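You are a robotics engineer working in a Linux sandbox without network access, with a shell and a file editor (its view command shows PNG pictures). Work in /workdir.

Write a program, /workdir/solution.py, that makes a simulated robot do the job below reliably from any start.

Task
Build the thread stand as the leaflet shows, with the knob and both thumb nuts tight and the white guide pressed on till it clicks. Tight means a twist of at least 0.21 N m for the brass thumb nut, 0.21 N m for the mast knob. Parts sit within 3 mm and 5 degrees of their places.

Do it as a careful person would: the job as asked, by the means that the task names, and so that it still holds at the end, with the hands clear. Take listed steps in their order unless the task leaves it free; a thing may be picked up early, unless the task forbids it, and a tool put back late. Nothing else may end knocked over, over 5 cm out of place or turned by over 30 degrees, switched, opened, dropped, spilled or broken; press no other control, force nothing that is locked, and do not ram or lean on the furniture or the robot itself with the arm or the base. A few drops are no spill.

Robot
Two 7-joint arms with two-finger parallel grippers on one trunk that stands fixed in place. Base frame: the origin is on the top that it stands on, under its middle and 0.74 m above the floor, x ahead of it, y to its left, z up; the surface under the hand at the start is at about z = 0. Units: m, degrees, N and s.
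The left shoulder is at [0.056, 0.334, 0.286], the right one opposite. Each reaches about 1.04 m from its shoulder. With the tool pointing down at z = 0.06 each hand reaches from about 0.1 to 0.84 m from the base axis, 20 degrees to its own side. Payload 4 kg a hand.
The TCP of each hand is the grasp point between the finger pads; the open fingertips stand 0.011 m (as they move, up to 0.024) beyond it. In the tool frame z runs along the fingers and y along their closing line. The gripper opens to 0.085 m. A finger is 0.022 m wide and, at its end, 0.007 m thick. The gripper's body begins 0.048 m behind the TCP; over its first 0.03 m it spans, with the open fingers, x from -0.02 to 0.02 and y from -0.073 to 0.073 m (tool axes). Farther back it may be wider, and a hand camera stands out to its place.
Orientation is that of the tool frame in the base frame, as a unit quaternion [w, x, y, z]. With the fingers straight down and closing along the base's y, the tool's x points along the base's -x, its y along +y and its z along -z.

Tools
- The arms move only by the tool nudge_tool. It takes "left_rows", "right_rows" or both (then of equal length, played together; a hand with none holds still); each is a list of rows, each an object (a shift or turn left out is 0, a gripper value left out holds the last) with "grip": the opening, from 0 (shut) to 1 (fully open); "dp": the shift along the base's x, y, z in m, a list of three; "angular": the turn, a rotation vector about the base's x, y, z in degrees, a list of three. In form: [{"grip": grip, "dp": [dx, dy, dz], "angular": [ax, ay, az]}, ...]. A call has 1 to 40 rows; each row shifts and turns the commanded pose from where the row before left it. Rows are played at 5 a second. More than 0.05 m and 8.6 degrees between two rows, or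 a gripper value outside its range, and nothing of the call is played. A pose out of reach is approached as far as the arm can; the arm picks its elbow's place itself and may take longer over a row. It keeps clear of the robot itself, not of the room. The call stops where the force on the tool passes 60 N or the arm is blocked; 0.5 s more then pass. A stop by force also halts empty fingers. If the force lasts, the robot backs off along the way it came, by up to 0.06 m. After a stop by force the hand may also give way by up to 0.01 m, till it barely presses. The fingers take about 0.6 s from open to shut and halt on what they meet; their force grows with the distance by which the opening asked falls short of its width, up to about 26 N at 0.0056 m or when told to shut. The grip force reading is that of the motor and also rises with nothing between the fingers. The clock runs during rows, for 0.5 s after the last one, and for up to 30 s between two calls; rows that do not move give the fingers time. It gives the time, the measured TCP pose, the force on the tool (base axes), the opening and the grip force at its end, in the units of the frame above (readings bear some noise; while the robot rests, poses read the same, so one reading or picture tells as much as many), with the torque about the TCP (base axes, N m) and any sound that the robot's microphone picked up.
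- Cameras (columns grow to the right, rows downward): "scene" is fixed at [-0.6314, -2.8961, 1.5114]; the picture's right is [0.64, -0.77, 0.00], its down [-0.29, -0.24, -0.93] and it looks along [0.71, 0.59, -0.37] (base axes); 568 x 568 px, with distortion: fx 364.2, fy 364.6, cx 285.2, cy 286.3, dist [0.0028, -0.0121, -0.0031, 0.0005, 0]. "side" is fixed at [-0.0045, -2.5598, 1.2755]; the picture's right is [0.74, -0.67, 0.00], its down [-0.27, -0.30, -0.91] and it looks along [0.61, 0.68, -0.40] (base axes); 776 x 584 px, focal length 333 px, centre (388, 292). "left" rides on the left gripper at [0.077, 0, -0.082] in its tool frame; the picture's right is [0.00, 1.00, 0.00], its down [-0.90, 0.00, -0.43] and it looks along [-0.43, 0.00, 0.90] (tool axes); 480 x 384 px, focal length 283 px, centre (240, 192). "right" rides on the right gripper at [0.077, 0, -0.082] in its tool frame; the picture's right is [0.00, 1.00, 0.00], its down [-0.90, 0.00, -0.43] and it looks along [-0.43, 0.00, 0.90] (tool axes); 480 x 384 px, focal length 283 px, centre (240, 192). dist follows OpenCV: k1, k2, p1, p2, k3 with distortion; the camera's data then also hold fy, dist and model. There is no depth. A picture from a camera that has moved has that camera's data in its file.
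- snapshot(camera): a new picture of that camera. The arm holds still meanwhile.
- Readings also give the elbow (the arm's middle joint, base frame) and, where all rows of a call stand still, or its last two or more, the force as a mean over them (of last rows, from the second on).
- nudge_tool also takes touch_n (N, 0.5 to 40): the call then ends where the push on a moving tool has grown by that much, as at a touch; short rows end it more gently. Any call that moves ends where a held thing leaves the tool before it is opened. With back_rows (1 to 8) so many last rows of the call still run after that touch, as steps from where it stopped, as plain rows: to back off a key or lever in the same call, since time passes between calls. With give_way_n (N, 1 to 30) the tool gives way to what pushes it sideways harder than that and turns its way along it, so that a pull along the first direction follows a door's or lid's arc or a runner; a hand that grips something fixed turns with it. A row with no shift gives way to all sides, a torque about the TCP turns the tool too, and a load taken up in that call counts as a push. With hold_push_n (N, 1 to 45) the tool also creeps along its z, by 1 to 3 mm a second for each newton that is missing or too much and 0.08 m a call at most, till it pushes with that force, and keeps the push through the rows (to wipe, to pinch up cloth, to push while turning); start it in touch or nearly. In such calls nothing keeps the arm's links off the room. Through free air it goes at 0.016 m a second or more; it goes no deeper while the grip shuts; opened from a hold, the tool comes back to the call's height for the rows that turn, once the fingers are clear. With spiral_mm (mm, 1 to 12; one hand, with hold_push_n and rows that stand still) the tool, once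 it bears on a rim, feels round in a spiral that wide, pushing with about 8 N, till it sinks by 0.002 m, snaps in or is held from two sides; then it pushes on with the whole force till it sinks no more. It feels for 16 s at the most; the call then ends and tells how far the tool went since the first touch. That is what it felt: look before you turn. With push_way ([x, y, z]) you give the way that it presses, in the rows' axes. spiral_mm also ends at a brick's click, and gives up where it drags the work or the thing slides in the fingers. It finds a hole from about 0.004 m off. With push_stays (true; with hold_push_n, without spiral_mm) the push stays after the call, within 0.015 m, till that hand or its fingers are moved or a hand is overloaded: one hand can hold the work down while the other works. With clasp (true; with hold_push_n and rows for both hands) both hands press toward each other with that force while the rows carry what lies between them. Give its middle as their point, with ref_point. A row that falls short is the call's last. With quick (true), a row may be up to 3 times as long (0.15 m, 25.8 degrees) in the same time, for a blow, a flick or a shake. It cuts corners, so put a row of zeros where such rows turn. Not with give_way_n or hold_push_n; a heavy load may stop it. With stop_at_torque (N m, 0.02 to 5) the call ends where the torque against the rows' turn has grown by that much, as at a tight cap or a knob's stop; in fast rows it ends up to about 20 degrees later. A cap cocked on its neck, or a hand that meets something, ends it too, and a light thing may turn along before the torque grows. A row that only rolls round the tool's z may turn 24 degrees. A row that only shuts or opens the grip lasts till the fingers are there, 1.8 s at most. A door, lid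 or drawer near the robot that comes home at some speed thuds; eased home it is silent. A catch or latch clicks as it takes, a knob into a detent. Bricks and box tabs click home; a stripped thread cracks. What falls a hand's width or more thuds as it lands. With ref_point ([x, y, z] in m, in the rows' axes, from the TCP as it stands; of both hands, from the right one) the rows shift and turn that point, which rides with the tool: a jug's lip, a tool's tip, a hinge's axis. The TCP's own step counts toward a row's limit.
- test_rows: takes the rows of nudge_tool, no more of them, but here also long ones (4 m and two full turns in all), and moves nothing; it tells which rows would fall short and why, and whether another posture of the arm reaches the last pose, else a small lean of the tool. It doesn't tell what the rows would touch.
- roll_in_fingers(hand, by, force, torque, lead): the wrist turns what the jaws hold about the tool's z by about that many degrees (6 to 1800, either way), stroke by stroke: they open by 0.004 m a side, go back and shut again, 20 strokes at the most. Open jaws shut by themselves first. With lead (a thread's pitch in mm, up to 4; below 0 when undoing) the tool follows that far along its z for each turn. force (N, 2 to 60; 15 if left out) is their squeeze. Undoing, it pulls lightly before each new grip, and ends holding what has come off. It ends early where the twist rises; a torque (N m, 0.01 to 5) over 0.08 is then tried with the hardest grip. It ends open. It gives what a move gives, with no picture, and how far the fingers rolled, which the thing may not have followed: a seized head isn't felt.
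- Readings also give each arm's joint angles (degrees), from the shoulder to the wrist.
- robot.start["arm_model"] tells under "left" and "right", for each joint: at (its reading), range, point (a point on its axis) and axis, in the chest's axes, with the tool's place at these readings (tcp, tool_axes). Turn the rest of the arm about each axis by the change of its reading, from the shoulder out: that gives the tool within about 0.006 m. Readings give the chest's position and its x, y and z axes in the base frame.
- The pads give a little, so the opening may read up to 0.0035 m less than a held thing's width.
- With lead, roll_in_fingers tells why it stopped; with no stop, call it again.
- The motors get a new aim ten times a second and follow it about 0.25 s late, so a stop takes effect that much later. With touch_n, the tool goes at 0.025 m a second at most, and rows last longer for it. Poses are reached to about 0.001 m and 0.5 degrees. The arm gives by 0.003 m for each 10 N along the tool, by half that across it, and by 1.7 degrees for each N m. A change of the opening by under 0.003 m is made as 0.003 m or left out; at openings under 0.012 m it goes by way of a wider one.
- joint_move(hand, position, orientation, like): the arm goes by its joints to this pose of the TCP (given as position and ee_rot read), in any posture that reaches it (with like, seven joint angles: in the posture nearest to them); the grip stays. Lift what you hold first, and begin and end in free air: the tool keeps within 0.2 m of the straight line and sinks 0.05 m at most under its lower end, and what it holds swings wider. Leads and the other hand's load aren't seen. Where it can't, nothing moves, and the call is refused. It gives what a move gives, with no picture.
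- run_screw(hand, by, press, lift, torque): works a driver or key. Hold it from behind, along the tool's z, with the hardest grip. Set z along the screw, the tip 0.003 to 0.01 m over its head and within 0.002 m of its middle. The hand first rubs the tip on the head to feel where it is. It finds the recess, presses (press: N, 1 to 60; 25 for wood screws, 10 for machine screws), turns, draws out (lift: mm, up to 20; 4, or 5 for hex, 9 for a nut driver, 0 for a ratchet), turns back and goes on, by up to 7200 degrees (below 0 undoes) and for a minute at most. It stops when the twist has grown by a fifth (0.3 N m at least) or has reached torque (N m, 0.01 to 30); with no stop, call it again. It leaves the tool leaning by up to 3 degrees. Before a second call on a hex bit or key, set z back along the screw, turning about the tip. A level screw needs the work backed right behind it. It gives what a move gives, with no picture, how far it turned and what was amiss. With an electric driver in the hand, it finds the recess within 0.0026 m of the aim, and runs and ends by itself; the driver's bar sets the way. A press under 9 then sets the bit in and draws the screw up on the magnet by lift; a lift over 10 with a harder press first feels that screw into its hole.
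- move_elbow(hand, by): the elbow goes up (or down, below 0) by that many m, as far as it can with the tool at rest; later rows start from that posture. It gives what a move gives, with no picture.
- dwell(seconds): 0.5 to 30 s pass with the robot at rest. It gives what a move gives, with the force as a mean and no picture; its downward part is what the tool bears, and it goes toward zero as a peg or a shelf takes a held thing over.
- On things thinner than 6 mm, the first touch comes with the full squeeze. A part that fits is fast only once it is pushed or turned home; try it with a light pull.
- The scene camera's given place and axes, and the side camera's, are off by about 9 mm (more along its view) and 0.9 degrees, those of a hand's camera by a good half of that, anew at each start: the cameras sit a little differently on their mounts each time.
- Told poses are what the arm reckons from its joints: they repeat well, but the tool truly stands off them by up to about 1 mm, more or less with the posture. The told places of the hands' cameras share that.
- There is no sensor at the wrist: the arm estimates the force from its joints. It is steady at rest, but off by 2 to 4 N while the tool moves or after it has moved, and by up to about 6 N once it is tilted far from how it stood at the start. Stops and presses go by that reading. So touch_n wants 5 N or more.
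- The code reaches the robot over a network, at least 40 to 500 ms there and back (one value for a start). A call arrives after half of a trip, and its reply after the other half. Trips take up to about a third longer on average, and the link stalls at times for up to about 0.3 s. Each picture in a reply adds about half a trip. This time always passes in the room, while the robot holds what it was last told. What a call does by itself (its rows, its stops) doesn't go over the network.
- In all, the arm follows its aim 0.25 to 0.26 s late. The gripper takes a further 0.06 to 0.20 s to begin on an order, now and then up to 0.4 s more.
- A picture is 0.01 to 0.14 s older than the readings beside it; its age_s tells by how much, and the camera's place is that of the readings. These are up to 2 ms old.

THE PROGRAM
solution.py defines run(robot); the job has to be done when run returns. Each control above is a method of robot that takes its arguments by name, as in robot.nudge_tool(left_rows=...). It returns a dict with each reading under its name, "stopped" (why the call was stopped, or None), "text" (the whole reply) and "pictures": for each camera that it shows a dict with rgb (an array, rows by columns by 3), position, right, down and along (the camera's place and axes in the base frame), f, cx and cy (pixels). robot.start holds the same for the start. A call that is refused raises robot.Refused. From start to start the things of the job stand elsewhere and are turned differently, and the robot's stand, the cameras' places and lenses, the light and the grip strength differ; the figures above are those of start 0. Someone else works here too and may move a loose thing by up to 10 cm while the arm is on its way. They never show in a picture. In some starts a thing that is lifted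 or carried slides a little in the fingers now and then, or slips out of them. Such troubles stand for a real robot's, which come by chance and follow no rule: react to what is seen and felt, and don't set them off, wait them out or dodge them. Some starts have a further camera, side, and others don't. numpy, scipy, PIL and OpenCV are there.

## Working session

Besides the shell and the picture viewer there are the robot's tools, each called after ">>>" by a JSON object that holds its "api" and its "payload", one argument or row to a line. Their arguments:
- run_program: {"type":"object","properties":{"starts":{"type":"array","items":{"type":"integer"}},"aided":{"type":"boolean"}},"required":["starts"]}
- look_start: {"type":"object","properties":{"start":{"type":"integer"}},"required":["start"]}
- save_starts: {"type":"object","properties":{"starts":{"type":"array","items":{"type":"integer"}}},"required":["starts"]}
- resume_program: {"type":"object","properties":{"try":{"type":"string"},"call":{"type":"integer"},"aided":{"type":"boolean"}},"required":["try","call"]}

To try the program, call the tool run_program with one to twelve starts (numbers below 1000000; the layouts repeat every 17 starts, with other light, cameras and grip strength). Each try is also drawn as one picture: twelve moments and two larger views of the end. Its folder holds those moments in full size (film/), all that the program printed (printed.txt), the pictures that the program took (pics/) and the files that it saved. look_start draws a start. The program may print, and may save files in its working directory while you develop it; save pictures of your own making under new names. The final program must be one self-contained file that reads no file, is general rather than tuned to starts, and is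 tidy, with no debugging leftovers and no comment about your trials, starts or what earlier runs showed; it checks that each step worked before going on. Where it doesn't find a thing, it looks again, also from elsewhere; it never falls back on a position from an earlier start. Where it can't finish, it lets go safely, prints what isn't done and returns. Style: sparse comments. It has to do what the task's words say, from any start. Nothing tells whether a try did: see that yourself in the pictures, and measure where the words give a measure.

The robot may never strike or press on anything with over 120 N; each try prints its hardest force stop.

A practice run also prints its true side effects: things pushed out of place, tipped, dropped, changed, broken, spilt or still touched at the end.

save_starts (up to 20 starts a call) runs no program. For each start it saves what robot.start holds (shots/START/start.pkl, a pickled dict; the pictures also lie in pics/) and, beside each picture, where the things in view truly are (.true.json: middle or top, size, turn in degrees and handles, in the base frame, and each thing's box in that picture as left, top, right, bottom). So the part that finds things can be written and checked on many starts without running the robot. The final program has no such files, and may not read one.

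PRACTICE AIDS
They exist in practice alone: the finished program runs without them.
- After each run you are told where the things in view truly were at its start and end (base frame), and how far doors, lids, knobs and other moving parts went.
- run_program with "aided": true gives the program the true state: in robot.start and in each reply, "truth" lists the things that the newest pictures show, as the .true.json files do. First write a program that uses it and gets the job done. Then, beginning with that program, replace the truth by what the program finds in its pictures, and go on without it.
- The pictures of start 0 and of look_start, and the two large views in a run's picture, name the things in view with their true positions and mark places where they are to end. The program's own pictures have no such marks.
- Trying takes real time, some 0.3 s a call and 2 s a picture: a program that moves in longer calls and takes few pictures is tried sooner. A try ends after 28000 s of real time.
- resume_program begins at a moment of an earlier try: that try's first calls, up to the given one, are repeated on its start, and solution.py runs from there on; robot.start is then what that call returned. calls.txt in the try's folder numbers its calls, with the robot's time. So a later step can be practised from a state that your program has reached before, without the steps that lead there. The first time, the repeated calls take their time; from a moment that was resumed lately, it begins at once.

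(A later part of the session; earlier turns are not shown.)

>>> {"api": "run_program", "payload": {
  "starts": [122,123,124,125,126,127,128,129,130,131,132,133]
}}

```text
start 122: the program ran to its end; ended at 984 s after 409 calls; force stops 0; side effects: none; picture: runs/037_start122/film.png
truly, at the start (base frame, m): cork pad middle [0.426, -0.179, 0.014], turned -89.0 degrees; tension disc middle [0.387, -0.04, 0.021], turned 45.0 degrees; tension disc middle [0.343, -0.084, 0.021], turned 45.0 degrees; purple yarn cone middle [0.25, -0.005, 0.065], turned 73.0 degrees; cork pad middle [0.709, 0.168, 0.014], turned 45.0 degrees; tension disc middle [0.606, 0.179, 0.021], turned 45.0 degrees; cone holder middle [0.706, 0.381, 0.036], turned -84.0 degrees; tension disc middle [0.65, 0.223, 0.021], turned 45.0 degrees; tension spring middle [0.691, 0.264, 0.028], turned 45.0 degrees; green mast middle [0.308, -0.23, 0.075], turned 45.0 degrees; orange yarn cone middle [0.845, 0.152, 0.056], turned -70.0 degrees; silver mast middle [0.795, 0.258, 0.079], turned 45.0 degrees; guide arm middle [0.56, 0.006, 0.022], turned 45.0 degrees; china guide middle [0.496, -0.076, 0.018], turned -64.0 degrees; mast knob middle [0.677, 0.047, 0.012], turned 66.0 degrees; brass thumb nut middle [0.516, 0.451, 0.007], turned -118.0 degrees
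truly, at the end (base frame, m): cork pad middle [0.405, 0.068, 0.028], turned -79.0 degrees; tension disc middle [0.465, 0.008, 0.04], turned 21.0 degrees; purple yarn cone middle [0.405, 0.067, 0.089], turned 33.0 degrees; cone holder middle [0.499, 0.162, 0.06], turned -73.0 degrees; tension disc middle [0.557, 0.102, 0.04], turned 22.0 degrees; green mast middle [0.452, 0.115, 0.092], turned 43.0 degrees; orange yarn cone middle [0.499, 0.162, 0.089], turned -100.0 degrees; silver mast middle [0.451, 0.115, 0.206], turned 46.0 degrees; guide arm middle [0.452, 0.115, 0.262], turned 45.0 degrees; china guide middle [0.511, 0.055, 0.045], turned 141.0 degrees; mast knob middle [0.451, 0.115, 0.279], turned 29.0 degrees; brass thumb nut middle [0.464, 0.009, 0.067], turned 45.0 degrees; brass thumb nut middle [0.558, 0.102, 0.067], turned 178.0 degrees; thread stand leaflet middle [0.295, 0.263, 0.133], turned 44.0 degrees
truly, parts that move: brown carton back bottom flap turns from 90 (shut) to 0 (open) degrees: 0 at the start, 0 to 0 on the way, 0 at the end; brown carton left bottom flap turns from 90 (shut) to 0 (open) degrees: 0 at the start, 0 to 0 on the way, 0 at the end
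the cork pad is not where it was
The thread stand is built.

start 123: the program ran to its end; ended at 1059 s after 441 calls; force stops 0; side effects: none; picture: runs/037_start123/film.png
truly, at the start (base frame, m): cone holder middle [0.197, -0.153, 0.031], turned 167.0 degrees; cork pad middle [0.101, -0.125, 0.005], turned -68.0 degrees; tension disc middle [0.387, 0.03, 0.021], turned 45.0 degrees; tension disc middle [0.343, -0.013, 0.021], turned 45.0 degrees; purple yarn cone middle [0.228, -0.046, 0.065], turned -148.0 degrees; cork pad middle [0.65, 0.028, 0.005], turned 10.0 degrees; tension disc middle [0.606, 0.25, 0.021], turned 45.0 degrees; cone holder middle [0.628, 0.454, 0.036], turned 80.0 degrees; tension disc middle [0.65, 0.293, 0.021], turned 45.0 degrees; tension spring middle [0.691, 0.334, 0.028], turned 45.0 degrees; green mast middle [0.308, -0.159, 0.075], turned 45.0 degrees; orange yarn cone middle [0.759, 0.441, 0.065], turned 101.0 degrees; silver mast middle [0.795, 0.329, 0.079], turned 45.0 degrees; guide arm middle [0.56, 0.076, 0.022], turned 45.0 degrees; china guide middle [0.292, 0.099, 0.018], turned -7.0 degrees; mast knob middle [0.529, 0.328, 0.021], turned -140.0 degrees
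truly, at the end (base frame, m): cone holder middle [0.406, 0.139, 0.06], turned -138.0 degrees; cork pad middle [0.498, 0.232, 0.028], turned -32.0 degrees; tension disc middle [0.464, 0.08, 0.035], turned 37.0 degrees; tension disc middle [0.465, 0.08, 0.04], turned 16.0 degrees; purple yarn cone middle [0.405, 0.138, 0.089], turned 162.0 degrees; cork pad middle [0.405, 0.139, 0.028], turned 23.0 degrees; tension disc middle [0.558, 0.173, 0.035], turned 34.0 degrees; cone holder middle [0.498, 0.233, 0.06], turned 57.0 degrees; tension disc middle [0.558, 0.172, 0.04], turned 42.0 degrees; green mast middle [0.452, 0.185, 0.092], turned 44.0 degrees; orange yarn cone middle [0.498, 0.232, 0.089], turned 50.0 degrees; silver mast middle [0.452, 0.185, 0.206], turned 45.0 degrees; guide arm middle [0.452, 0.185, 0.262], turned 45.0 degrees; china guide middle [0.511, 0.126, 0.045], turned -29.0 degrees; mast knob middle [0.452, 0.185, 0.279], turned -159.0 degrees; brass thumb nut middle [0.464, 0.079, 0.067], turned 115.0 degrees
truly, parts that move: brown carton left bottom flap turns from 90 (shut) to 0 (open) degrees: 0 at the start, 0 to 0 on the way, 0 at the end; brown carton back bottom flap turns from 90 (shut) to 0 (open) degrees: 0 at the start, 0 to 0 on the way, 0 at the end
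The thread stand is built.

start 124: the program ran to its end; ended at 1229 s after 467 calls; force stops 0; side effects: none; picture: runs/037_start124/film.png
truly, at the start (base frame, m): cone holder middle [0.117, -0.227, 0.027], turned -125.0 degrees; cork pad middle [0.239, 0.018, 0.014], turned 59.0 degrees; tension disc middle [0.351, -0.005, 0.021], turned 45.0 degrees; tension disc middle [0.308, -0.049, 0.021], turned 45.0 degrees; purple yarn cone middle [0.102, -0.099, 0.065], turned 87.0 degrees; cork pad middle [0.833, 0.332, 0.01], turned 164.0 degrees; tension disc middle [0.571, 0.214, 0.021], turned 45.0 degrees; cone holder middle [0.79, 0.163, 0.027], turned 10.0 degrees; tension disc middle [0.614, 0.258, 0.021], turned 45.0 degrees; tension spring middle [0.655, 0.299, 0.028], turned 45.0 degrees; green mast middle [0.272, -0.194, 0.075], turned 45.0 degrees; orange yarn cone middle [0.693, 0.106, 0.056], turned -59.0 degrees; silver mast middle [0.76, 0.293, 0.079], turned 45.0 degrees; guide arm middle [0.525, 0.041, 0.022], turned 45.0 degrees; china guide middle [0.305, 0.137, 0.018], turned 158.0 degrees; mast knob middle [0.496, 0.274, 0.021], turned -134.0 degrees
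truly, at the end (base frame, m): cone holder middle [0.369, 0.103, 0.06], turned -35.0 degrees; cork pad middle [0.369, 0.103, 0.028], turned 28.0 degrees; tension disc middle [0.429, 0.044, 0.035], turned 47.0 degrees; tension disc middle [0.428, 0.043, 0.04], turned 57.0 degrees; purple yarn cone middle [0.369, 0.103, 0.089], turned 137.0 degrees; cork pad middle [0.463, 0.197, 0.028], turned -135.0 degrees; cone holder middle [0.462, 0.196, 0.06], turned -41.0 degrees; tension disc middle [0.522, 0.136, 0.04], turned 51.0 degrees; green mast middle [0.416, 0.15, 0.092], turned 45.0 degrees; orange yarn cone middle [0.462, 0.196, 0.089], turned -99.0 degrees; silver mast middle [0.415, 0.15, 0.206], turned -45.0 degrees; guide arm middle [0.416, 0.15, 0.262], turned 45.0 degrees; china guide middle [0.475, 0.09, 0.045], turned 2.0 degrees; mast knob middle [0.415, 0.15, 0.279], turned -76.0 degrees; brass thumb nut middle [0.429, 0.044, 0.067], turned 69.0 degrees; brass thumb nut middle [0.522, 0.137, 0.067], turned -145.0 degrees
truly, parts that move: brown carton left bottom flap turns from 90 (shut) to 0 (open) degrees: 0 at the start, 0 to 0 on the way, 0 at the end; brown carton back bottom flap turns from 90 (shut) to 0 (open) degrees: 0 at the start, 0 to 0 on the way, 0 at the end
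The thread stand is built.

start 125: the program ran to its end; ended at 1093 s after 447 calls; force stops 0; side effects: none; picture: runs/037_start125/film.png
truly, at the start (base frame, m): cone holder middle [0.158, -0.186, 0.031], turned 143.0 degrees; cork pad middle [0.395, -0.175, 0.014], turned -167.0 degrees; tension disc middle [0.387, -0.04, 0.021], turned 45.0 degrees; tension disc middle [0.343, -0.084, 0.021], turned 45.0 degrees; purple yarn cone middle [0.215, -0.049, 0.065], turned 113.0 degrees; cork pad middle [0.702, 0.008, 0.005], turned -82.0 degrees; tension disc middle [0.606, 0.179, 0.021], turned 45.0 degrees; cone holder middle [0.877, 0.241, 0.031], turned 169.0 degrees; tension disc middle [0.65, 0.223, 0.021], turned 45.0 degrees; tension spring middle [0.691, 0.264, 0.028], turned 45.0 degrees; green mast middle [0.308, -0.23, 0.075], turned 45.0 degrees; orange yarn cone middle [0.626, 0.369, 0.065], turned -174.0 degrees; silver mast middle [0.795, 0.258, 0.079], turned 45.0 degrees; guide arm middle [0.56, 0.006, 0.022], turned 45.0 degrees; china guide middle [0.463, -0.111, 0.018], turned -177.0 degrees; mast knob middle [0.555, 0.244, 0.021], turned 45.0 degrees
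truly, at the end (base frame, m): cone holder middle [0.405, 0.068, 0.06], turned -139.0 degrees; cork pad middle [0.405, 0.068, 0.028], turned -115.0 degrees; tension disc middle [0.464, 0.009, 0.04], turned 70.0 degrees; purple yarn cone middle [0.405, 0.068, 0.089], turned 133.0 degrees; cork pad middle [0.498, 0.161, 0.028], turned -89.0 degrees; cone holder middle [0.498, 0.161, 0.06], turned -162.0 degrees; tension disc middle [0.557, 0.102, 0.04], turned 33.0 degrees; green mast middle [0.451, 0.115, 0.092], turned 133.0 degrees; orange yarn cone middle [0.499, 0.161, 0.089], turned -174.0 degrees; silver mast middle [0.451, 0.115, 0.206], turned 46.0 degrees; guide arm middle [0.451, 0.115, 0.262], turned 45.0 degrees; china guide middle [0.51, 0.055, 0.045], turned 163.0 degrees; mast knob middle [0.451, 0.115, 0.279], turned 30.0 degrees; brass thumb nut middle [0.464, 0.009, 0.067], turned -145.0 degrees; brass thumb nut middle [0.557, 0.102, 0.067], turned -41.0 degrees; thread stand leaflet middle [0.303, 0.276, 0.133], turned 45.0 degrees
truly, parts that move: brown carton left bottom flap turns from 90 (shut) to 0 (open) degrees: 0 at the start, 0 to 0 on the way, 0 at the end; brown carton front bottom flap turns from 90 (shut) to 0 (open) degrees: 0 at the start, 0 to 0 on the way, 0 at the end; brown carton back bottom flap turns from 90 (shut) to 0 (open) degrees: 0 at the start, 0 to 0 on the way, 0 at the end
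the orange yarn cone is not where it was
The thread stand is built.

start 126: the program ran to its end; ended at 1387 s after 477 calls; force stops 0; side effects: none; picture: runs/037_start126/film.png
truly, at the start (base frame, m): cone holder middle [0.276, -0.008, 0.036], turned 13.0 degrees; cork pad middle [0.352, -0.147, 0.014], turned -85.0 degrees; purple yarn cone middle [0.154, -0.189, 0.061], turned -55.0 degrees; cork pad middle [0.742, 0.131, 0.005], turned -102.0 degrees; tension disc middle [0.571, 0.214, 0.021], turned 45.0 degrees; cone holder middle [0.768, 0.405, 0.027], turned -62.0 degrees; tension disc middle [0.614, 0.258, 0.021], turned 45.0 degrees; tension spring middle [0.655, 0.299, 0.028], turned 45.0 degrees; green mast middle [0.272, -0.194, 0.075], turned 45.0 degrees; orange yarn cone middle [0.641, 0.508, 0.061], turned -83.0 degrees; silver mast middle [0.76, 0.293, 0.079], turned 45.0 degrees; guide arm middle [0.525, 0.041, 0.022], turned 45.0 degrees; mast knob middle [0.52, 0.279, 0.021], turned 45.0 degrees; brass thumb nut middle [0.568, 0.357, 0.016], turned -118.0 degrees; thread stand leaflet middle [0.311, 0.337, 0.133], turned 44.0 degrees
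truly, at the end (base frame, m): cone holder middle [0.369, 0.104, 0.06], turned 24.0 degrees; cork pad middle [0.369, 0.104, 0.028], turned -23.0 degrees; tension disc middle [0.428, 0.044, 0.04], turned 16.0 degrees; purple yarn cone middle [0.37, 0.105, 0.089], turned 30.0 degrees; cork pad middle [0.463, 0.197, 0.028], turned -85.0 degrees; tension disc middle [0.522, 0.138, 0.04], turned 26.0 degrees; green mast middle [0.416, 0.15, 0.092], turned 43.0 degrees; orange yarn cone middle [0.464, 0.197, 0.089], turned -175.0 degrees; silver mast middle [0.416, 0.15, 0.206], turned 44.0 degrees; guide arm middle [0.416, 0.15, 0.262], turned 45.0 degrees; china guide middle [0.475, 0.091, 0.045], turned -26.0 degrees; mast knob middle [0.416, 0.15, 0.279], turned 23.0 degrees; brass thumb nut middle [0.428, 0.044, 0.067], turned -34.0 degrees; brass thumb nut middle [0.522, 0.138, 0.067], turned -154.0 degrees; thread stand leaflet middle [0.311, 0.337, 0.133], turned 44.0 degrees
truly, parts that move: brown carton back bottom flap turns from 90 (shut) to 0 (open) degrees: 0 at the start, 0 to 0 on the way, 0 at the end; brown carton front bottom flap turns from 90 (shut) to 0 (open) degrees: 0 at the start, 0 to 0 on the way, 0 at the end; brown carton left bottom flap turns from 90 (shut) to 0 (open) degrees: 0 at the start, 0 to 0 on the way, 0 at the end
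The thread stand is built.

start 127: the program ran to its end; ended at 1018 s after 416 calls; force stops 0; side effects: none; picture: runs/037_start127/film.png
truly, at the start (base frame, m): cork pad middle [0.404, -0.183, 0.014], turned 111.0 degrees; tension disc middle [0.387, -0.04, 0.021], turned 45.0 degrees; tension disc middle [0.343, -0.084, 0.021], turned 45.0 degrees; purple yarn cone middle [0.129, -0.209, 0.056], turned -39.0 degrees; tension spring middle [0.302, -0.125, 0.028], turned 45.0 degrees; cork pad middle [0.599, 0.282, 0.014], turned 42.0 degrees; tension disc middle [0.606, 0.179, 0.021], turned 45.0 degrees; cone holder middle [0.564, 0.376, 0.032], turned -60.0 degrees; tension disc middle [0.65, 0.223, 0.021], turned 45.0 degrees; green mast middle [0.308, -0.23, 0.075], turned 45.0 degrees; orange yarn cone middle [0.634, 0.455, 0.061], turned -70.0 degrees; silver mast middle [0.795, 0.258, 0.079], turned 45.0 degrees; guide arm middle [0.56, 0.006, 0.022], turned 45.0 degrees; china guide middle [0.458, -0.074, 0.018], turned 171.0 degrees; mast knob middle [0.518, 0.241, 0.021], turned 85.0 degrees; brass thumb nut middle [0.263, -0.164, 0.016], turned 45.0 degrees
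truly, at the end (base frame, m): cone holder middle [0.404, 0.068, 0.06], turned -170.0 degrees; tension disc middle [0.463, 0.009, 0.04], turned 47.0 degrees; purple yarn cone middle [0.405, 0.068, 0.089], turned -39.0 degrees; cork pad middle [0.498, 0.162, 0.028], turned 42.0 degrees; tension disc middle [0.557, 0.102, 0.04], turned 33.0 degrees; green mast middle [0.451, 0.115, 0.092], turned 42.0 degrees; orange yarn cone middle [0.499, 0.161, 0.089], turned -113.0 degrees; silver mast middle [0.451, 0.115, 0.206], turned 46.0 degrees; guide arm middle [0.451, 0.115, 0.262], turned 45.0 degrees; china guide middle [0.51, 0.055, 0.045], turned -44.0 degrees; mast knob middle [0.451, 0.115, 0.279], turned 88.0 degrees; brass thumb nut middle [0.557, 0.102, 0.067], turned 133.0 degrees; brass thumb nut middle [0.464, 0.009, 0.067], turned 1.0 degrees
truly, parts that move: brown carton back bottom flap turns from 90 (shut) to 0 (open) degrees: 0 at the start, 0 to 0 on the way, 0 at the end; brown carton left bottom flap turns from 90 (shut) to 0 (open) degrees: 0 at the start, 0 to 0 on the way, 0 at the end
The thread stand is built.

start 128: the program ran to its end; ended at 638 s after 231 calls; force stops 0; side effects: none; picture: runs/037_start128/film.png
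truly, at the start (base frame, m): cone holder middle [0.392, -0.081, 0.036], turned -164.0 degrees; cork pad middle [0.201, -0.189, 0.005], turned -159.0 degrees; purple yarn cone middle [0.15, -0.034, 0.065], turned -133.0 degrees; cork pad middle [0.745, 0.146, 0.005], turned -13.0 degrees; tension disc middle [0.606, 0.25, 0.021], turned 45.0 degrees; cone holder middle [0.691, 0.257, 0.036], turned 129.0 degrees; tension spring middle [0.691, 0.334, 0.028], turned 45.0 degrees; green mast middle [0.308, -0.159, 0.075], turned 45.0 degrees; orange yarn cone middle [0.504, 0.506, 0.056], turned 52.0 degrees; silver mast middle [0.795, 0.329, 0.079], turned 45.0 degrees; guide arm middle [0.56, 0.076, 0.022], turned 45.0 degrees; mast knob middle [0.547, 0.337, 0.021], turned -75.0 degrees; brass thumb nut middle [0.872, 0.354, 0.007], turned 103.0 degrees; thread stand leaflet middle [0.307, 0.342, 0.133], turned 45.0 degrees; thread stand base middle [0.474, 0.163, 0.054], turned 45.0 degrees; thread stand board middle [0.488, 0.148, 0.015], turned 45.0 degrees
truly, at the end (base frame, m): cone holder middle [0.393, -0.081, 0.036], turned -164.0 degrees; cork pad middle [0.201, -0.189, 0.005], turned -159.0 degrees; tension disc middle [0.464, 0.08, 0.035], turned 56.0 degrees; tension disc middle [0.464, 0.08, 0.04], turned 16.0 degrees; purple yarn cone middle [0.15, -0.033, 0.065], turned -133.0 degrees; tension spring middle [0.465, 0.081, 0.051], turned 9.0 degrees; cork pad middle [0.745, 0.146, 0.005], turned -13.0 degrees; tension disc middle [0.558, 0.174, 0.035], turned 45.0 degrees; cone holder middle [0.691, 0.257, 0.036], turned 129.0 degrees; tension disc middle [0.558, 0.173, 0.04], turned 22.0 degrees; tension spring middle [0.558, 0.172, 0.051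], turned 24.0 degrees; green mast middle [0.308, -0.159, 0.075], turned 45.0 degrees; orange yarn cone middle [0.504, 0.506, 0.056], turned 52.0 degrees; silver mast middle [0.796, 0.329, 0.079], turned 45.0 degrees; guide arm middle [0.56, 0.077, 0.022], turned 45.0 degrees; china guide middle [0.511, 0.127, 0.045], turned -170.0 degrees
truly, parts that move: brown carton left bottom flap turns from 90 (shut) to 0 (open) degrees: 0 at the start, 0 to 0 on the way, 0 at the end; brown carton back bottom flap turns from 90 (shut) to 0 (open) degrees: 0 at the start, 0 to 0 on the way, 0 at the end; brown carton front bottom flap turns from 90 (shut) to 0 (open) degrees: 0 at the start, 0 to 0 on the way, 0 at the end
no view of the brass thumb nut
no view of the brass thumb nut
no view of the brass thumb nut
no view of the brass thumb nut
no view of the brass thumb nut
no view of the brass thumb nut
no view of the brass thumb nut
no view of the brass thumb nut
no view of the brass thumb nut
no view of the brass thumb nut
no view of the brass thumb nut
no view of the brass thumb nut
Stopped: the brass thumb nut could not be fitted. Not done: brass thumb nut, cork pad, cork pad, cone holder, cone holder, purple yarn cone, orange yarn cone, green mast, silver mast, guide arm, mast knob

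start 129: the program ran to its end; ended at 1141 s after 462 calls; force stops 0; side effects: none; picture: runs/037_start129/film.png
truly, at the start (base frame, m): cone holder middle [0.272, -0.067, 0.036], turned -135.0 degrees; cork pad middle [0.39, -0.182, 0.014], turned 18.0 degrees; tension disc middle [0.387, -0.04, 0.021], turned 45.0 degrees; tension disc middle [0.343, -0.084, 0.021], turned 45.0 degrees; purple yarn cone middle [0.172, -0.084, 0.065], turned -98.0 degrees; tension spring middle [0.302, -0.125, 0.028], turned 45.0 degrees; cork pad middle [0.742, 0.064, 0.005], turned 66.0 degrees; tension disc middle [0.606, 0.179, 0.021], turned 45.0 degrees; cone holder middle [0.679, -0.017, 0.027], turned 79.0 degrees; tension disc middle [0.65, 0.223, 0.021], turned 45.0 degrees; tension spring middle [0.691, 0.264, 0.028], turned 45.0 degrees; green mast middle [0.308, -0.23, 0.075], turned 45.0 degrees; orange yarn cone middle [0.588, 0.367, 0.065], turned 27.0 degrees; silver mast middle [0.795, 0.258, 0.079], turned 45.0 degrees; guide arm middle [0.56, 0.006, 0.022], turned 45.0 degrees; china guide middle [0.32, 0.044, 0.018], turned 150.0 degrees
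truly, at the end (base frame, m): cone holder middle [0.405, 0.068, 0.06], turned -165.0 degrees; cork pad middle [0.405, 0.069, 0.028], turned 71.0 degrees; tension disc middle [0.465, 0.009, 0.04], turned 12.0 degrees; purple yarn cone middle [0.405, 0.068, 0.089], turned -137.0 degrees; cone holder middle [0.498, 0.161, 0.06], turned 98.0 degrees; tension disc middle [0.557, 0.102, 0.04], turned 24.0 degrees; green mast middle [0.451, 0.115, 0.092], turned 43.0 degrees; orange yarn cone middle [0.499, 0.161, 0.089], turned 26.0 degrees; silver mast middle [0.451, 0.115, 0.206], turned 45.0 degrees; guide arm middle [0.451, 0.115, 0.262], turned 45.0 degrees; china guide middle [0.511, 0.056, 0.045], turned -50.0 degrees; mast knob middle [0.451, 0.115, 0.279], turned 74.0 degrees; brass thumb nut middle [0.464, 0.009, 0.067], turned -84.0 degrees; brass thumb nut middle [0.557, 0.102, 0.067], turned 142.0 degrees
truly, parts that move: brown carton back bottom flap turns from 90 (shut) to 0 (open) degrees: 0 at the start, 0 to 0 on the way, 0 at the end; brown carton left bottom flap turns from 90 (shut) to 0 (open) degrees: 0 at the start, 0 to 0 on the way, 0 at the end
The thread stand is built.

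start 130: the program ran to its end; ended at 1077 s after 436 calls; force stops 0; side effects: none; picture: runs/037_start130/film.png
truly, at the start (base frame, m): cone holder middle [0.363, -0.215, 0.036], turned 122.0 degrees; cork pad middle [0.282, -0.296, 0.012], turned -137.0 degrees; tension disc middle [0.387, -0.04, 0.021], turned 45.0 degrees; tension disc middle [0.343, -0.084, 0.021], turned 45.0 degrees; purple yarn cone middle [0.154, -0.2, 0.06], turned 56.0 degrees; tension spring middle [0.302, -0.125, 0.028], turned 45.0 degrees; cork pad middle [0.63, -0.049, 0.005], turned 58.0 degrees; tension disc middle [0.606, 0.179, 0.021], turned 45.0 degrees; cone holder middle [0.672, 0.483, 0.027], turned 68.0 degrees; tension disc middle [0.65, 0.223, 0.021], turned 45.0 degrees; tension spring middle [0.691, 0.264, 0.028], turned 45.0 degrees; green mast middle [0.308, -0.23, 0.075], turned 45.0 degrees; orange yarn cone middle [0.766, 0.325, 0.065], turned -76.0 degrees; silver mast middle [0.795, 0.258, 0.079], turned 45.0 degrees; guide arm middle [0.56, 0.006, 0.022], turned 45.0 degrees; china guide middle [0.314, 0.064, 0.018], turned -93.0 degrees
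truly, at the end (base frame, m): cork pad middle [0.498, 0.161, 0.028], turned -46.0 degrees; tension disc middle [0.464, 0.008, 0.04], turned 13.0 degrees; purple yarn cone middle [0.404, 0.068, 0.089], turned 141.0 degrees; cork pad middle [0.405, 0.068, 0.028], turned -9.0 degrees; cone holder middle [0.498, 0.161, 0.06], turned -1.0 degrees; tension disc middle [0.557, 0.102, 0.04], turned 22.0 degrees; green mast middle [0.451, 0.114, 0.092], turned 45.0 degrees; orange yarn cone middle [0.498, 0.161, 0.089], turned -166.0 degrees; silver mast middle [0.45, 0.114, 0.206], turned 46.0 degrees; guide arm middle [0.45, 0.114, 0.262], turned 45.0 degrees; china guide middle [0.51, 0.055, 0.045], turned 7.0 degrees; mast knob middle [0.45, 0.114, 0.279], turned 7.0 degrees; brass thumb nut middle [0.557, 0.101, 0.067], turned 164.0 degrees; brass thumb nut middle [0.463, 0.008, 0.067], turned 172.0 degrees; thread stand leaflet middle [0.316, 0.291, 0.133], turned 49.0 degrees
truly, parts that move: brown carton back bottom flap turns from 90 (shut) to 0 (open) degrees: 0 at the start, 0 to 0 on the way, 0 at the end; brown carton left bottom flap turns from 90 (shut) to 0 (open) degrees: 0 at the start, 0 to 0 on the way, 0 at the end
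The thread stand is built.

start 131: the program ran to its end; ended at 1465 s after 563 calls; force stops 0; side effects: none; picture: runs/037_start131/film.png
truly, at the start (base frame, m): cone holder middle [0.117, -0.178, 0.019], turned -56.0 degrees; cork pad middle [0.095, -0.22, 0.005], turned -143.0 degrees; tension disc middle [0.351, -0.005, 0.021], turned 45.0 degrees; tension disc middle [0.308, -0.049, 0.021], turned 45.0 degrees; purple yarn cone middle [0.246, 0.0, 0.065], turned 1.0 degrees; cork pad middle [0.741, 0.443, 0.005], turned 0.0 degrees; tension disc middle [0.571, 0.214, 0.021], turned 45.0 degrees; cone holder middle [0.81, 0.276, 0.036], turned 178.0 degrees; tension disc middle [0.614, 0.258, 0.021], turned 45.0 degrees; green mast middle [0.272, -0.194, 0.075], turned 45.0 degrees; orange yarn cone middle [0.468, 0.525, 0.056], turned -173.0 degrees; silver mast middle [0.76, 0.293, 0.079], turned 45.0 degrees; guide arm middle [0.525, 0.041, 0.022], turned 45.0 degrees; china guide middle [0.34, 0.169, 0.018], turned -46.0 degrees; mast knob middle [0.494, 0.294, 0.021], turned -33.0 degrees; brass thumb nut middle [0.294, -0.123, 0.016], turned -173.0 degrees
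truly, at the end (base frame, m): tension disc middle [0.428, 0.044, 0.04], turned 64.0 degrees; purple yarn cone middle [0.37, 0.103, 0.089], turned 22.0 degrees; cone holder middle [0.462, 0.196, 0.06], turned -162.0 degrees; tension disc middle [0.522, 0.138, 0.04], turned 14.0 degrees; green mast middle [0.416, 0.15, 0.092], turned 43.0 degrees; orange yarn cone middle [0.462, 0.196, 0.089], turned 166.0 degrees; silver mast middle [0.416, 0.15, 0.206], turned -135.0 degrees; guide arm middle [0.416, 0.15, 0.262], turned 45.0 degrees; china guide middle [0.475, 0.091, 0.045], turned 5.0 degrees; mast knob middle [0.416, 0.15, 0.279], turned -65.0 degrees; brass thumb nut middle [0.522, 0.137, 0.067], turned -130.0 degrees; brass thumb nut middle [0.428, 0.044, 0.067], turned 120.0 degrees; thread stand leaflet middle [0.287, 0.309, 0.133], turned 46.0 degrees
the brass thumb nut did not come up
the cone holder slipped out
the silver mast slipped out
The thread stand is built.

start 132: the program ran to its end; ended at 1374 s after 578 calls; force stops 0; side effects: none; picture: runs/037_start132/film.png
truly, at the start (base frame, m): cone holder middle [0.173, -0.009, 0.036], turned -155.0 degrees; cork pad middle [0.358, -0.095, 0.014], turned -167.0 degrees; purple yarn cone middle [0.054, -0.12, 0.023], turned -61.0 degrees; cork pad middle [0.666, 0.529, 0.013], turned 49.0 degrees; tension disc middle [0.606, 0.25, 0.021], turned 45.0 degrees; cone holder middle [0.73, 0.17, 0.032], turned -120.0 degrees; tension disc middle [0.65, 0.293, 0.021], turned 45.0 degrees; tension spring middle [0.691, 0.334, 0.028], turned 45.0 degrees; green mast middle [0.308, -0.159, 0.075], turned 45.0 degrees; orange yarn cone middle [0.737, 0.443, 0.065], turned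 -179.0 degrees; silver mast middle [0.795, 0.329, 0.079], turned 45.0 degrees; guide arm middle [0.56, 0.076, 0.022], turned 45.0 degrees; mast knob middle [0.555, 0.315, 0.021], turned 45.0 degrees; brass thumb nut middle [0.781, 0.286, 0.016], turned -111.0 degrees; thread stand leaflet middle [0.266, 0.295, 0.133], turned 44.0 degrees; thread stand base middle [0.474, 0.163, 0.054], turned 45.0 degrees
truly, at the end (base frame, m): cone holder middle [0.405, 0.139, 0.06], turned -144.0 degrees; cork pad middle [0.405, 0.139, 0.028], turned -154.0 degrees; tension disc middle [0.464, 0.08, 0.04], turned 48.0 degrees; purple yarn cone middle [0.405, 0.14, 0.089], turned -16.0 degrees; cone holder middle [0.498, 0.232, 0.06], turned -114.0 degrees; tension disc middle [0.557, 0.173, 0.04], turned 55.0 degrees; green mast middle [0.451, 0.185, 0.092], turned 134.0 degrees; orange yarn cone middle [0.497, 0.231, 0.089], turned 121.0 degrees; silver mast middle [0.451, 0.185, 0.206], turned 45.0 degrees; guide arm middle [0.451, 0.185, 0.262], turned 45.0 degrees; china guide middle [0.511, 0.126, 0.045], turned -29.0 degrees; mast knob middle [0.451, 0.185, 0.279], turned 36.0 degrees; brass thumb nut middle [0.464, 0.079, 0.067], turned 89.0 degrees; brass thumb nut middle [0.557, 0.173, 0.067], turned -53.0 degrees; thread stand leaflet middle [0.266, 0.295, 0.133], turned 44.0 degrees
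truly, parts that move: brown carton back bottom flap turns from 90 (shut) to 0 (open) degrees: 0 at the start, 0 to 0 on the way, 0 at the end; brown carton left bottom flap turns from 90 (shut) to 0 (open) degrees: 0 at the start, 0 to 0 on the way, 0 at the end
the brass thumb nut slipped out
the grip on the brass thumb nut is amiss
the brass thumb nut slipped out
the cone holder did not come up
The thread stand is built.

start 133: the simulator could not run this start; take another
```

```bash
cd /workdir && ls && cmp solution.py final_037.py && wc -l src/* solution.py
```

```text
a.txt
bl.py
build.sh
cal0.pkl
colours.pkl
core.py
core_old.py
crop.py
cz.py
dev.py
dev_log.py
dg.py
drop.py
drop2.py
drop3.py
ds.py
dsl.py
e1.py
e10.py
e2.py
e3.py
e4.py
e5.py
e6.py
e7.py
e8.py
e9.py
ed.py
exp1.py
exp10.py
exp11.py
exp2.py
exp3.py
exp4.py
exp5.py
exp6.py
exp7.py
exp8.py
exp9.py
exph.py
fb
final_034.py
final_037.py
found1.pkl
found10.pkl
found11.pkl
found12.pkl
found13.pkl
found15.pkl
found16.pkl
found2.pkl
found3.pkl
found5.pkl
found6.pkl
found8.pkl
found9.pkl
hov.pkl
index.pkl
kin.py
lay.py
lib0.py
lint.py
m0.png
m1.png
m1.txt
m2.png
m2.txt
m3.png
m92.pkl
mastviews.pkl
mc.py
mc2.py
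mk.py
mock.py
mont.py
mv.py
mv2.py
o1.txt
o2.txt
ov.py
pics
prof
runs
rv.py
sc.py
shots
show.py
snap
solution.py
src
src_c10
src_c11
src_c12
src_c5
src_c7
src_c8
src_c9
start0
struts.pkl
t1.py
t10.py
t11.py
t12.py
t13.py
t14.py
t15.py
t16.py
t17.py
t18.py
t19.py
t2.py
t20.py
t21.py
t22.py
t23.py
t24.py
t25.py
t26.py
t27.py
t28.py
t29.py
t3.py
t30.py
t31.py
t32.py
t33.py
t34.py
t35.py
t36.py
t37.py
t38.py
t39.py
t4.py
t40.py
t41.py
t42.py
t43.py
t44.py
t45.py
t46.py
t47.py
t48.py
t49.py
t5.py
t50.py
t51.py
t52.py
t53.py
t54.py
t55.py
t56.py
t57.py
t58.py
t59.py
t6.py
t60.py
t61.py
t62.py
t63.py
t64.py
t65.py
t66.py
t67.py
t7.py
t70.py
t71.py
t72.py
t73.py
t74.py
t75.py
t76.py
t77.py
t78.py
t79.py
t8.py
t80.py
t81.py
t82.py
t83.py
t84.py
t85.py
t86.py
t9.py
tiles1.pkl
tiles10.pkl
tt.py
tt2.py
v.png
vert.pkl
vertR.pkl
vis0.py
wy.py
x1.py
   124 src/a_head.py
   158 src/b_shapes.py
   122 src/c_parts.py
   238 src/d_view.py
   162 src/e_arm.py
   287 src/f_bench.py
   165 src/g_space.py
   256 src/h_plan.py
   146 src/i_scout.py
   177 src/j_keep.py
   201 src/k_handle.py
   261 src/l_build.py
  2297 solution.py
  4594 total
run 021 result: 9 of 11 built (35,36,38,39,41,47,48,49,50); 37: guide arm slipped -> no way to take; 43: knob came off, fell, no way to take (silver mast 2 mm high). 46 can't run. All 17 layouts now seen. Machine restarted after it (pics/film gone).
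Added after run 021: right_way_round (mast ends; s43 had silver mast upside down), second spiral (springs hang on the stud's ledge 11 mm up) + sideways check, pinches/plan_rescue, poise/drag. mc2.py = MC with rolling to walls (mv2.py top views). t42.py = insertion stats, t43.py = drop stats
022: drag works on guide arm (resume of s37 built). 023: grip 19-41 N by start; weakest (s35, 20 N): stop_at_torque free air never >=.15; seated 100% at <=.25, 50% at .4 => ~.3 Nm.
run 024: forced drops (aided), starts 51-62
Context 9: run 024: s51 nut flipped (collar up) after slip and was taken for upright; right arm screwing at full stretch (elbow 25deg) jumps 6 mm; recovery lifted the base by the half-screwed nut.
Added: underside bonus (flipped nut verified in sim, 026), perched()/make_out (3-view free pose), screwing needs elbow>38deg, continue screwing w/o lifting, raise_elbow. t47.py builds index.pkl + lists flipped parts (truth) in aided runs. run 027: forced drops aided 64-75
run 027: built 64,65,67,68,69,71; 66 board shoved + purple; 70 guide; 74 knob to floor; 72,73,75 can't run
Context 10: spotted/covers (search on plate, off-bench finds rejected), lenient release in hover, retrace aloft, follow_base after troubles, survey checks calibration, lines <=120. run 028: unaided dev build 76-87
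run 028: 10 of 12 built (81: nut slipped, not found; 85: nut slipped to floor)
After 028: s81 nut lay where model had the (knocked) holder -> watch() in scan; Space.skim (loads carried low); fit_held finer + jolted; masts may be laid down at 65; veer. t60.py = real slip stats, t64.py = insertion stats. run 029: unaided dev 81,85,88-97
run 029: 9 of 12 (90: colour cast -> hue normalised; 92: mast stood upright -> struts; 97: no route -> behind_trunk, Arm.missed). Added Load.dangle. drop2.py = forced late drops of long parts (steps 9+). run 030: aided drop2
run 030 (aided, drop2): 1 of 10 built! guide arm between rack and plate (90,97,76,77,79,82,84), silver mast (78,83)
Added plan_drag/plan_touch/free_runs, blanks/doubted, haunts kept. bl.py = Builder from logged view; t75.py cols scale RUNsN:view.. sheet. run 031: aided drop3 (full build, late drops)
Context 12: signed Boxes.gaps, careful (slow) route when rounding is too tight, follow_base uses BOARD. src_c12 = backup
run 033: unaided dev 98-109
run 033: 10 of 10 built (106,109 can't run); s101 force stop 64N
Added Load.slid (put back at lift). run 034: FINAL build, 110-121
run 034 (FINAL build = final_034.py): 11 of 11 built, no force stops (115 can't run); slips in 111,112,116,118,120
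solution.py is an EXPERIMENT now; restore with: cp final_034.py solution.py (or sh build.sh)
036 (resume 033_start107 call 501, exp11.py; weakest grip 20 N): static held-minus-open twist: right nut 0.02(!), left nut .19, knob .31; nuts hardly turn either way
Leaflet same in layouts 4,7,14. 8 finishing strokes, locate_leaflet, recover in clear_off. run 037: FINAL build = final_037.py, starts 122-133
```

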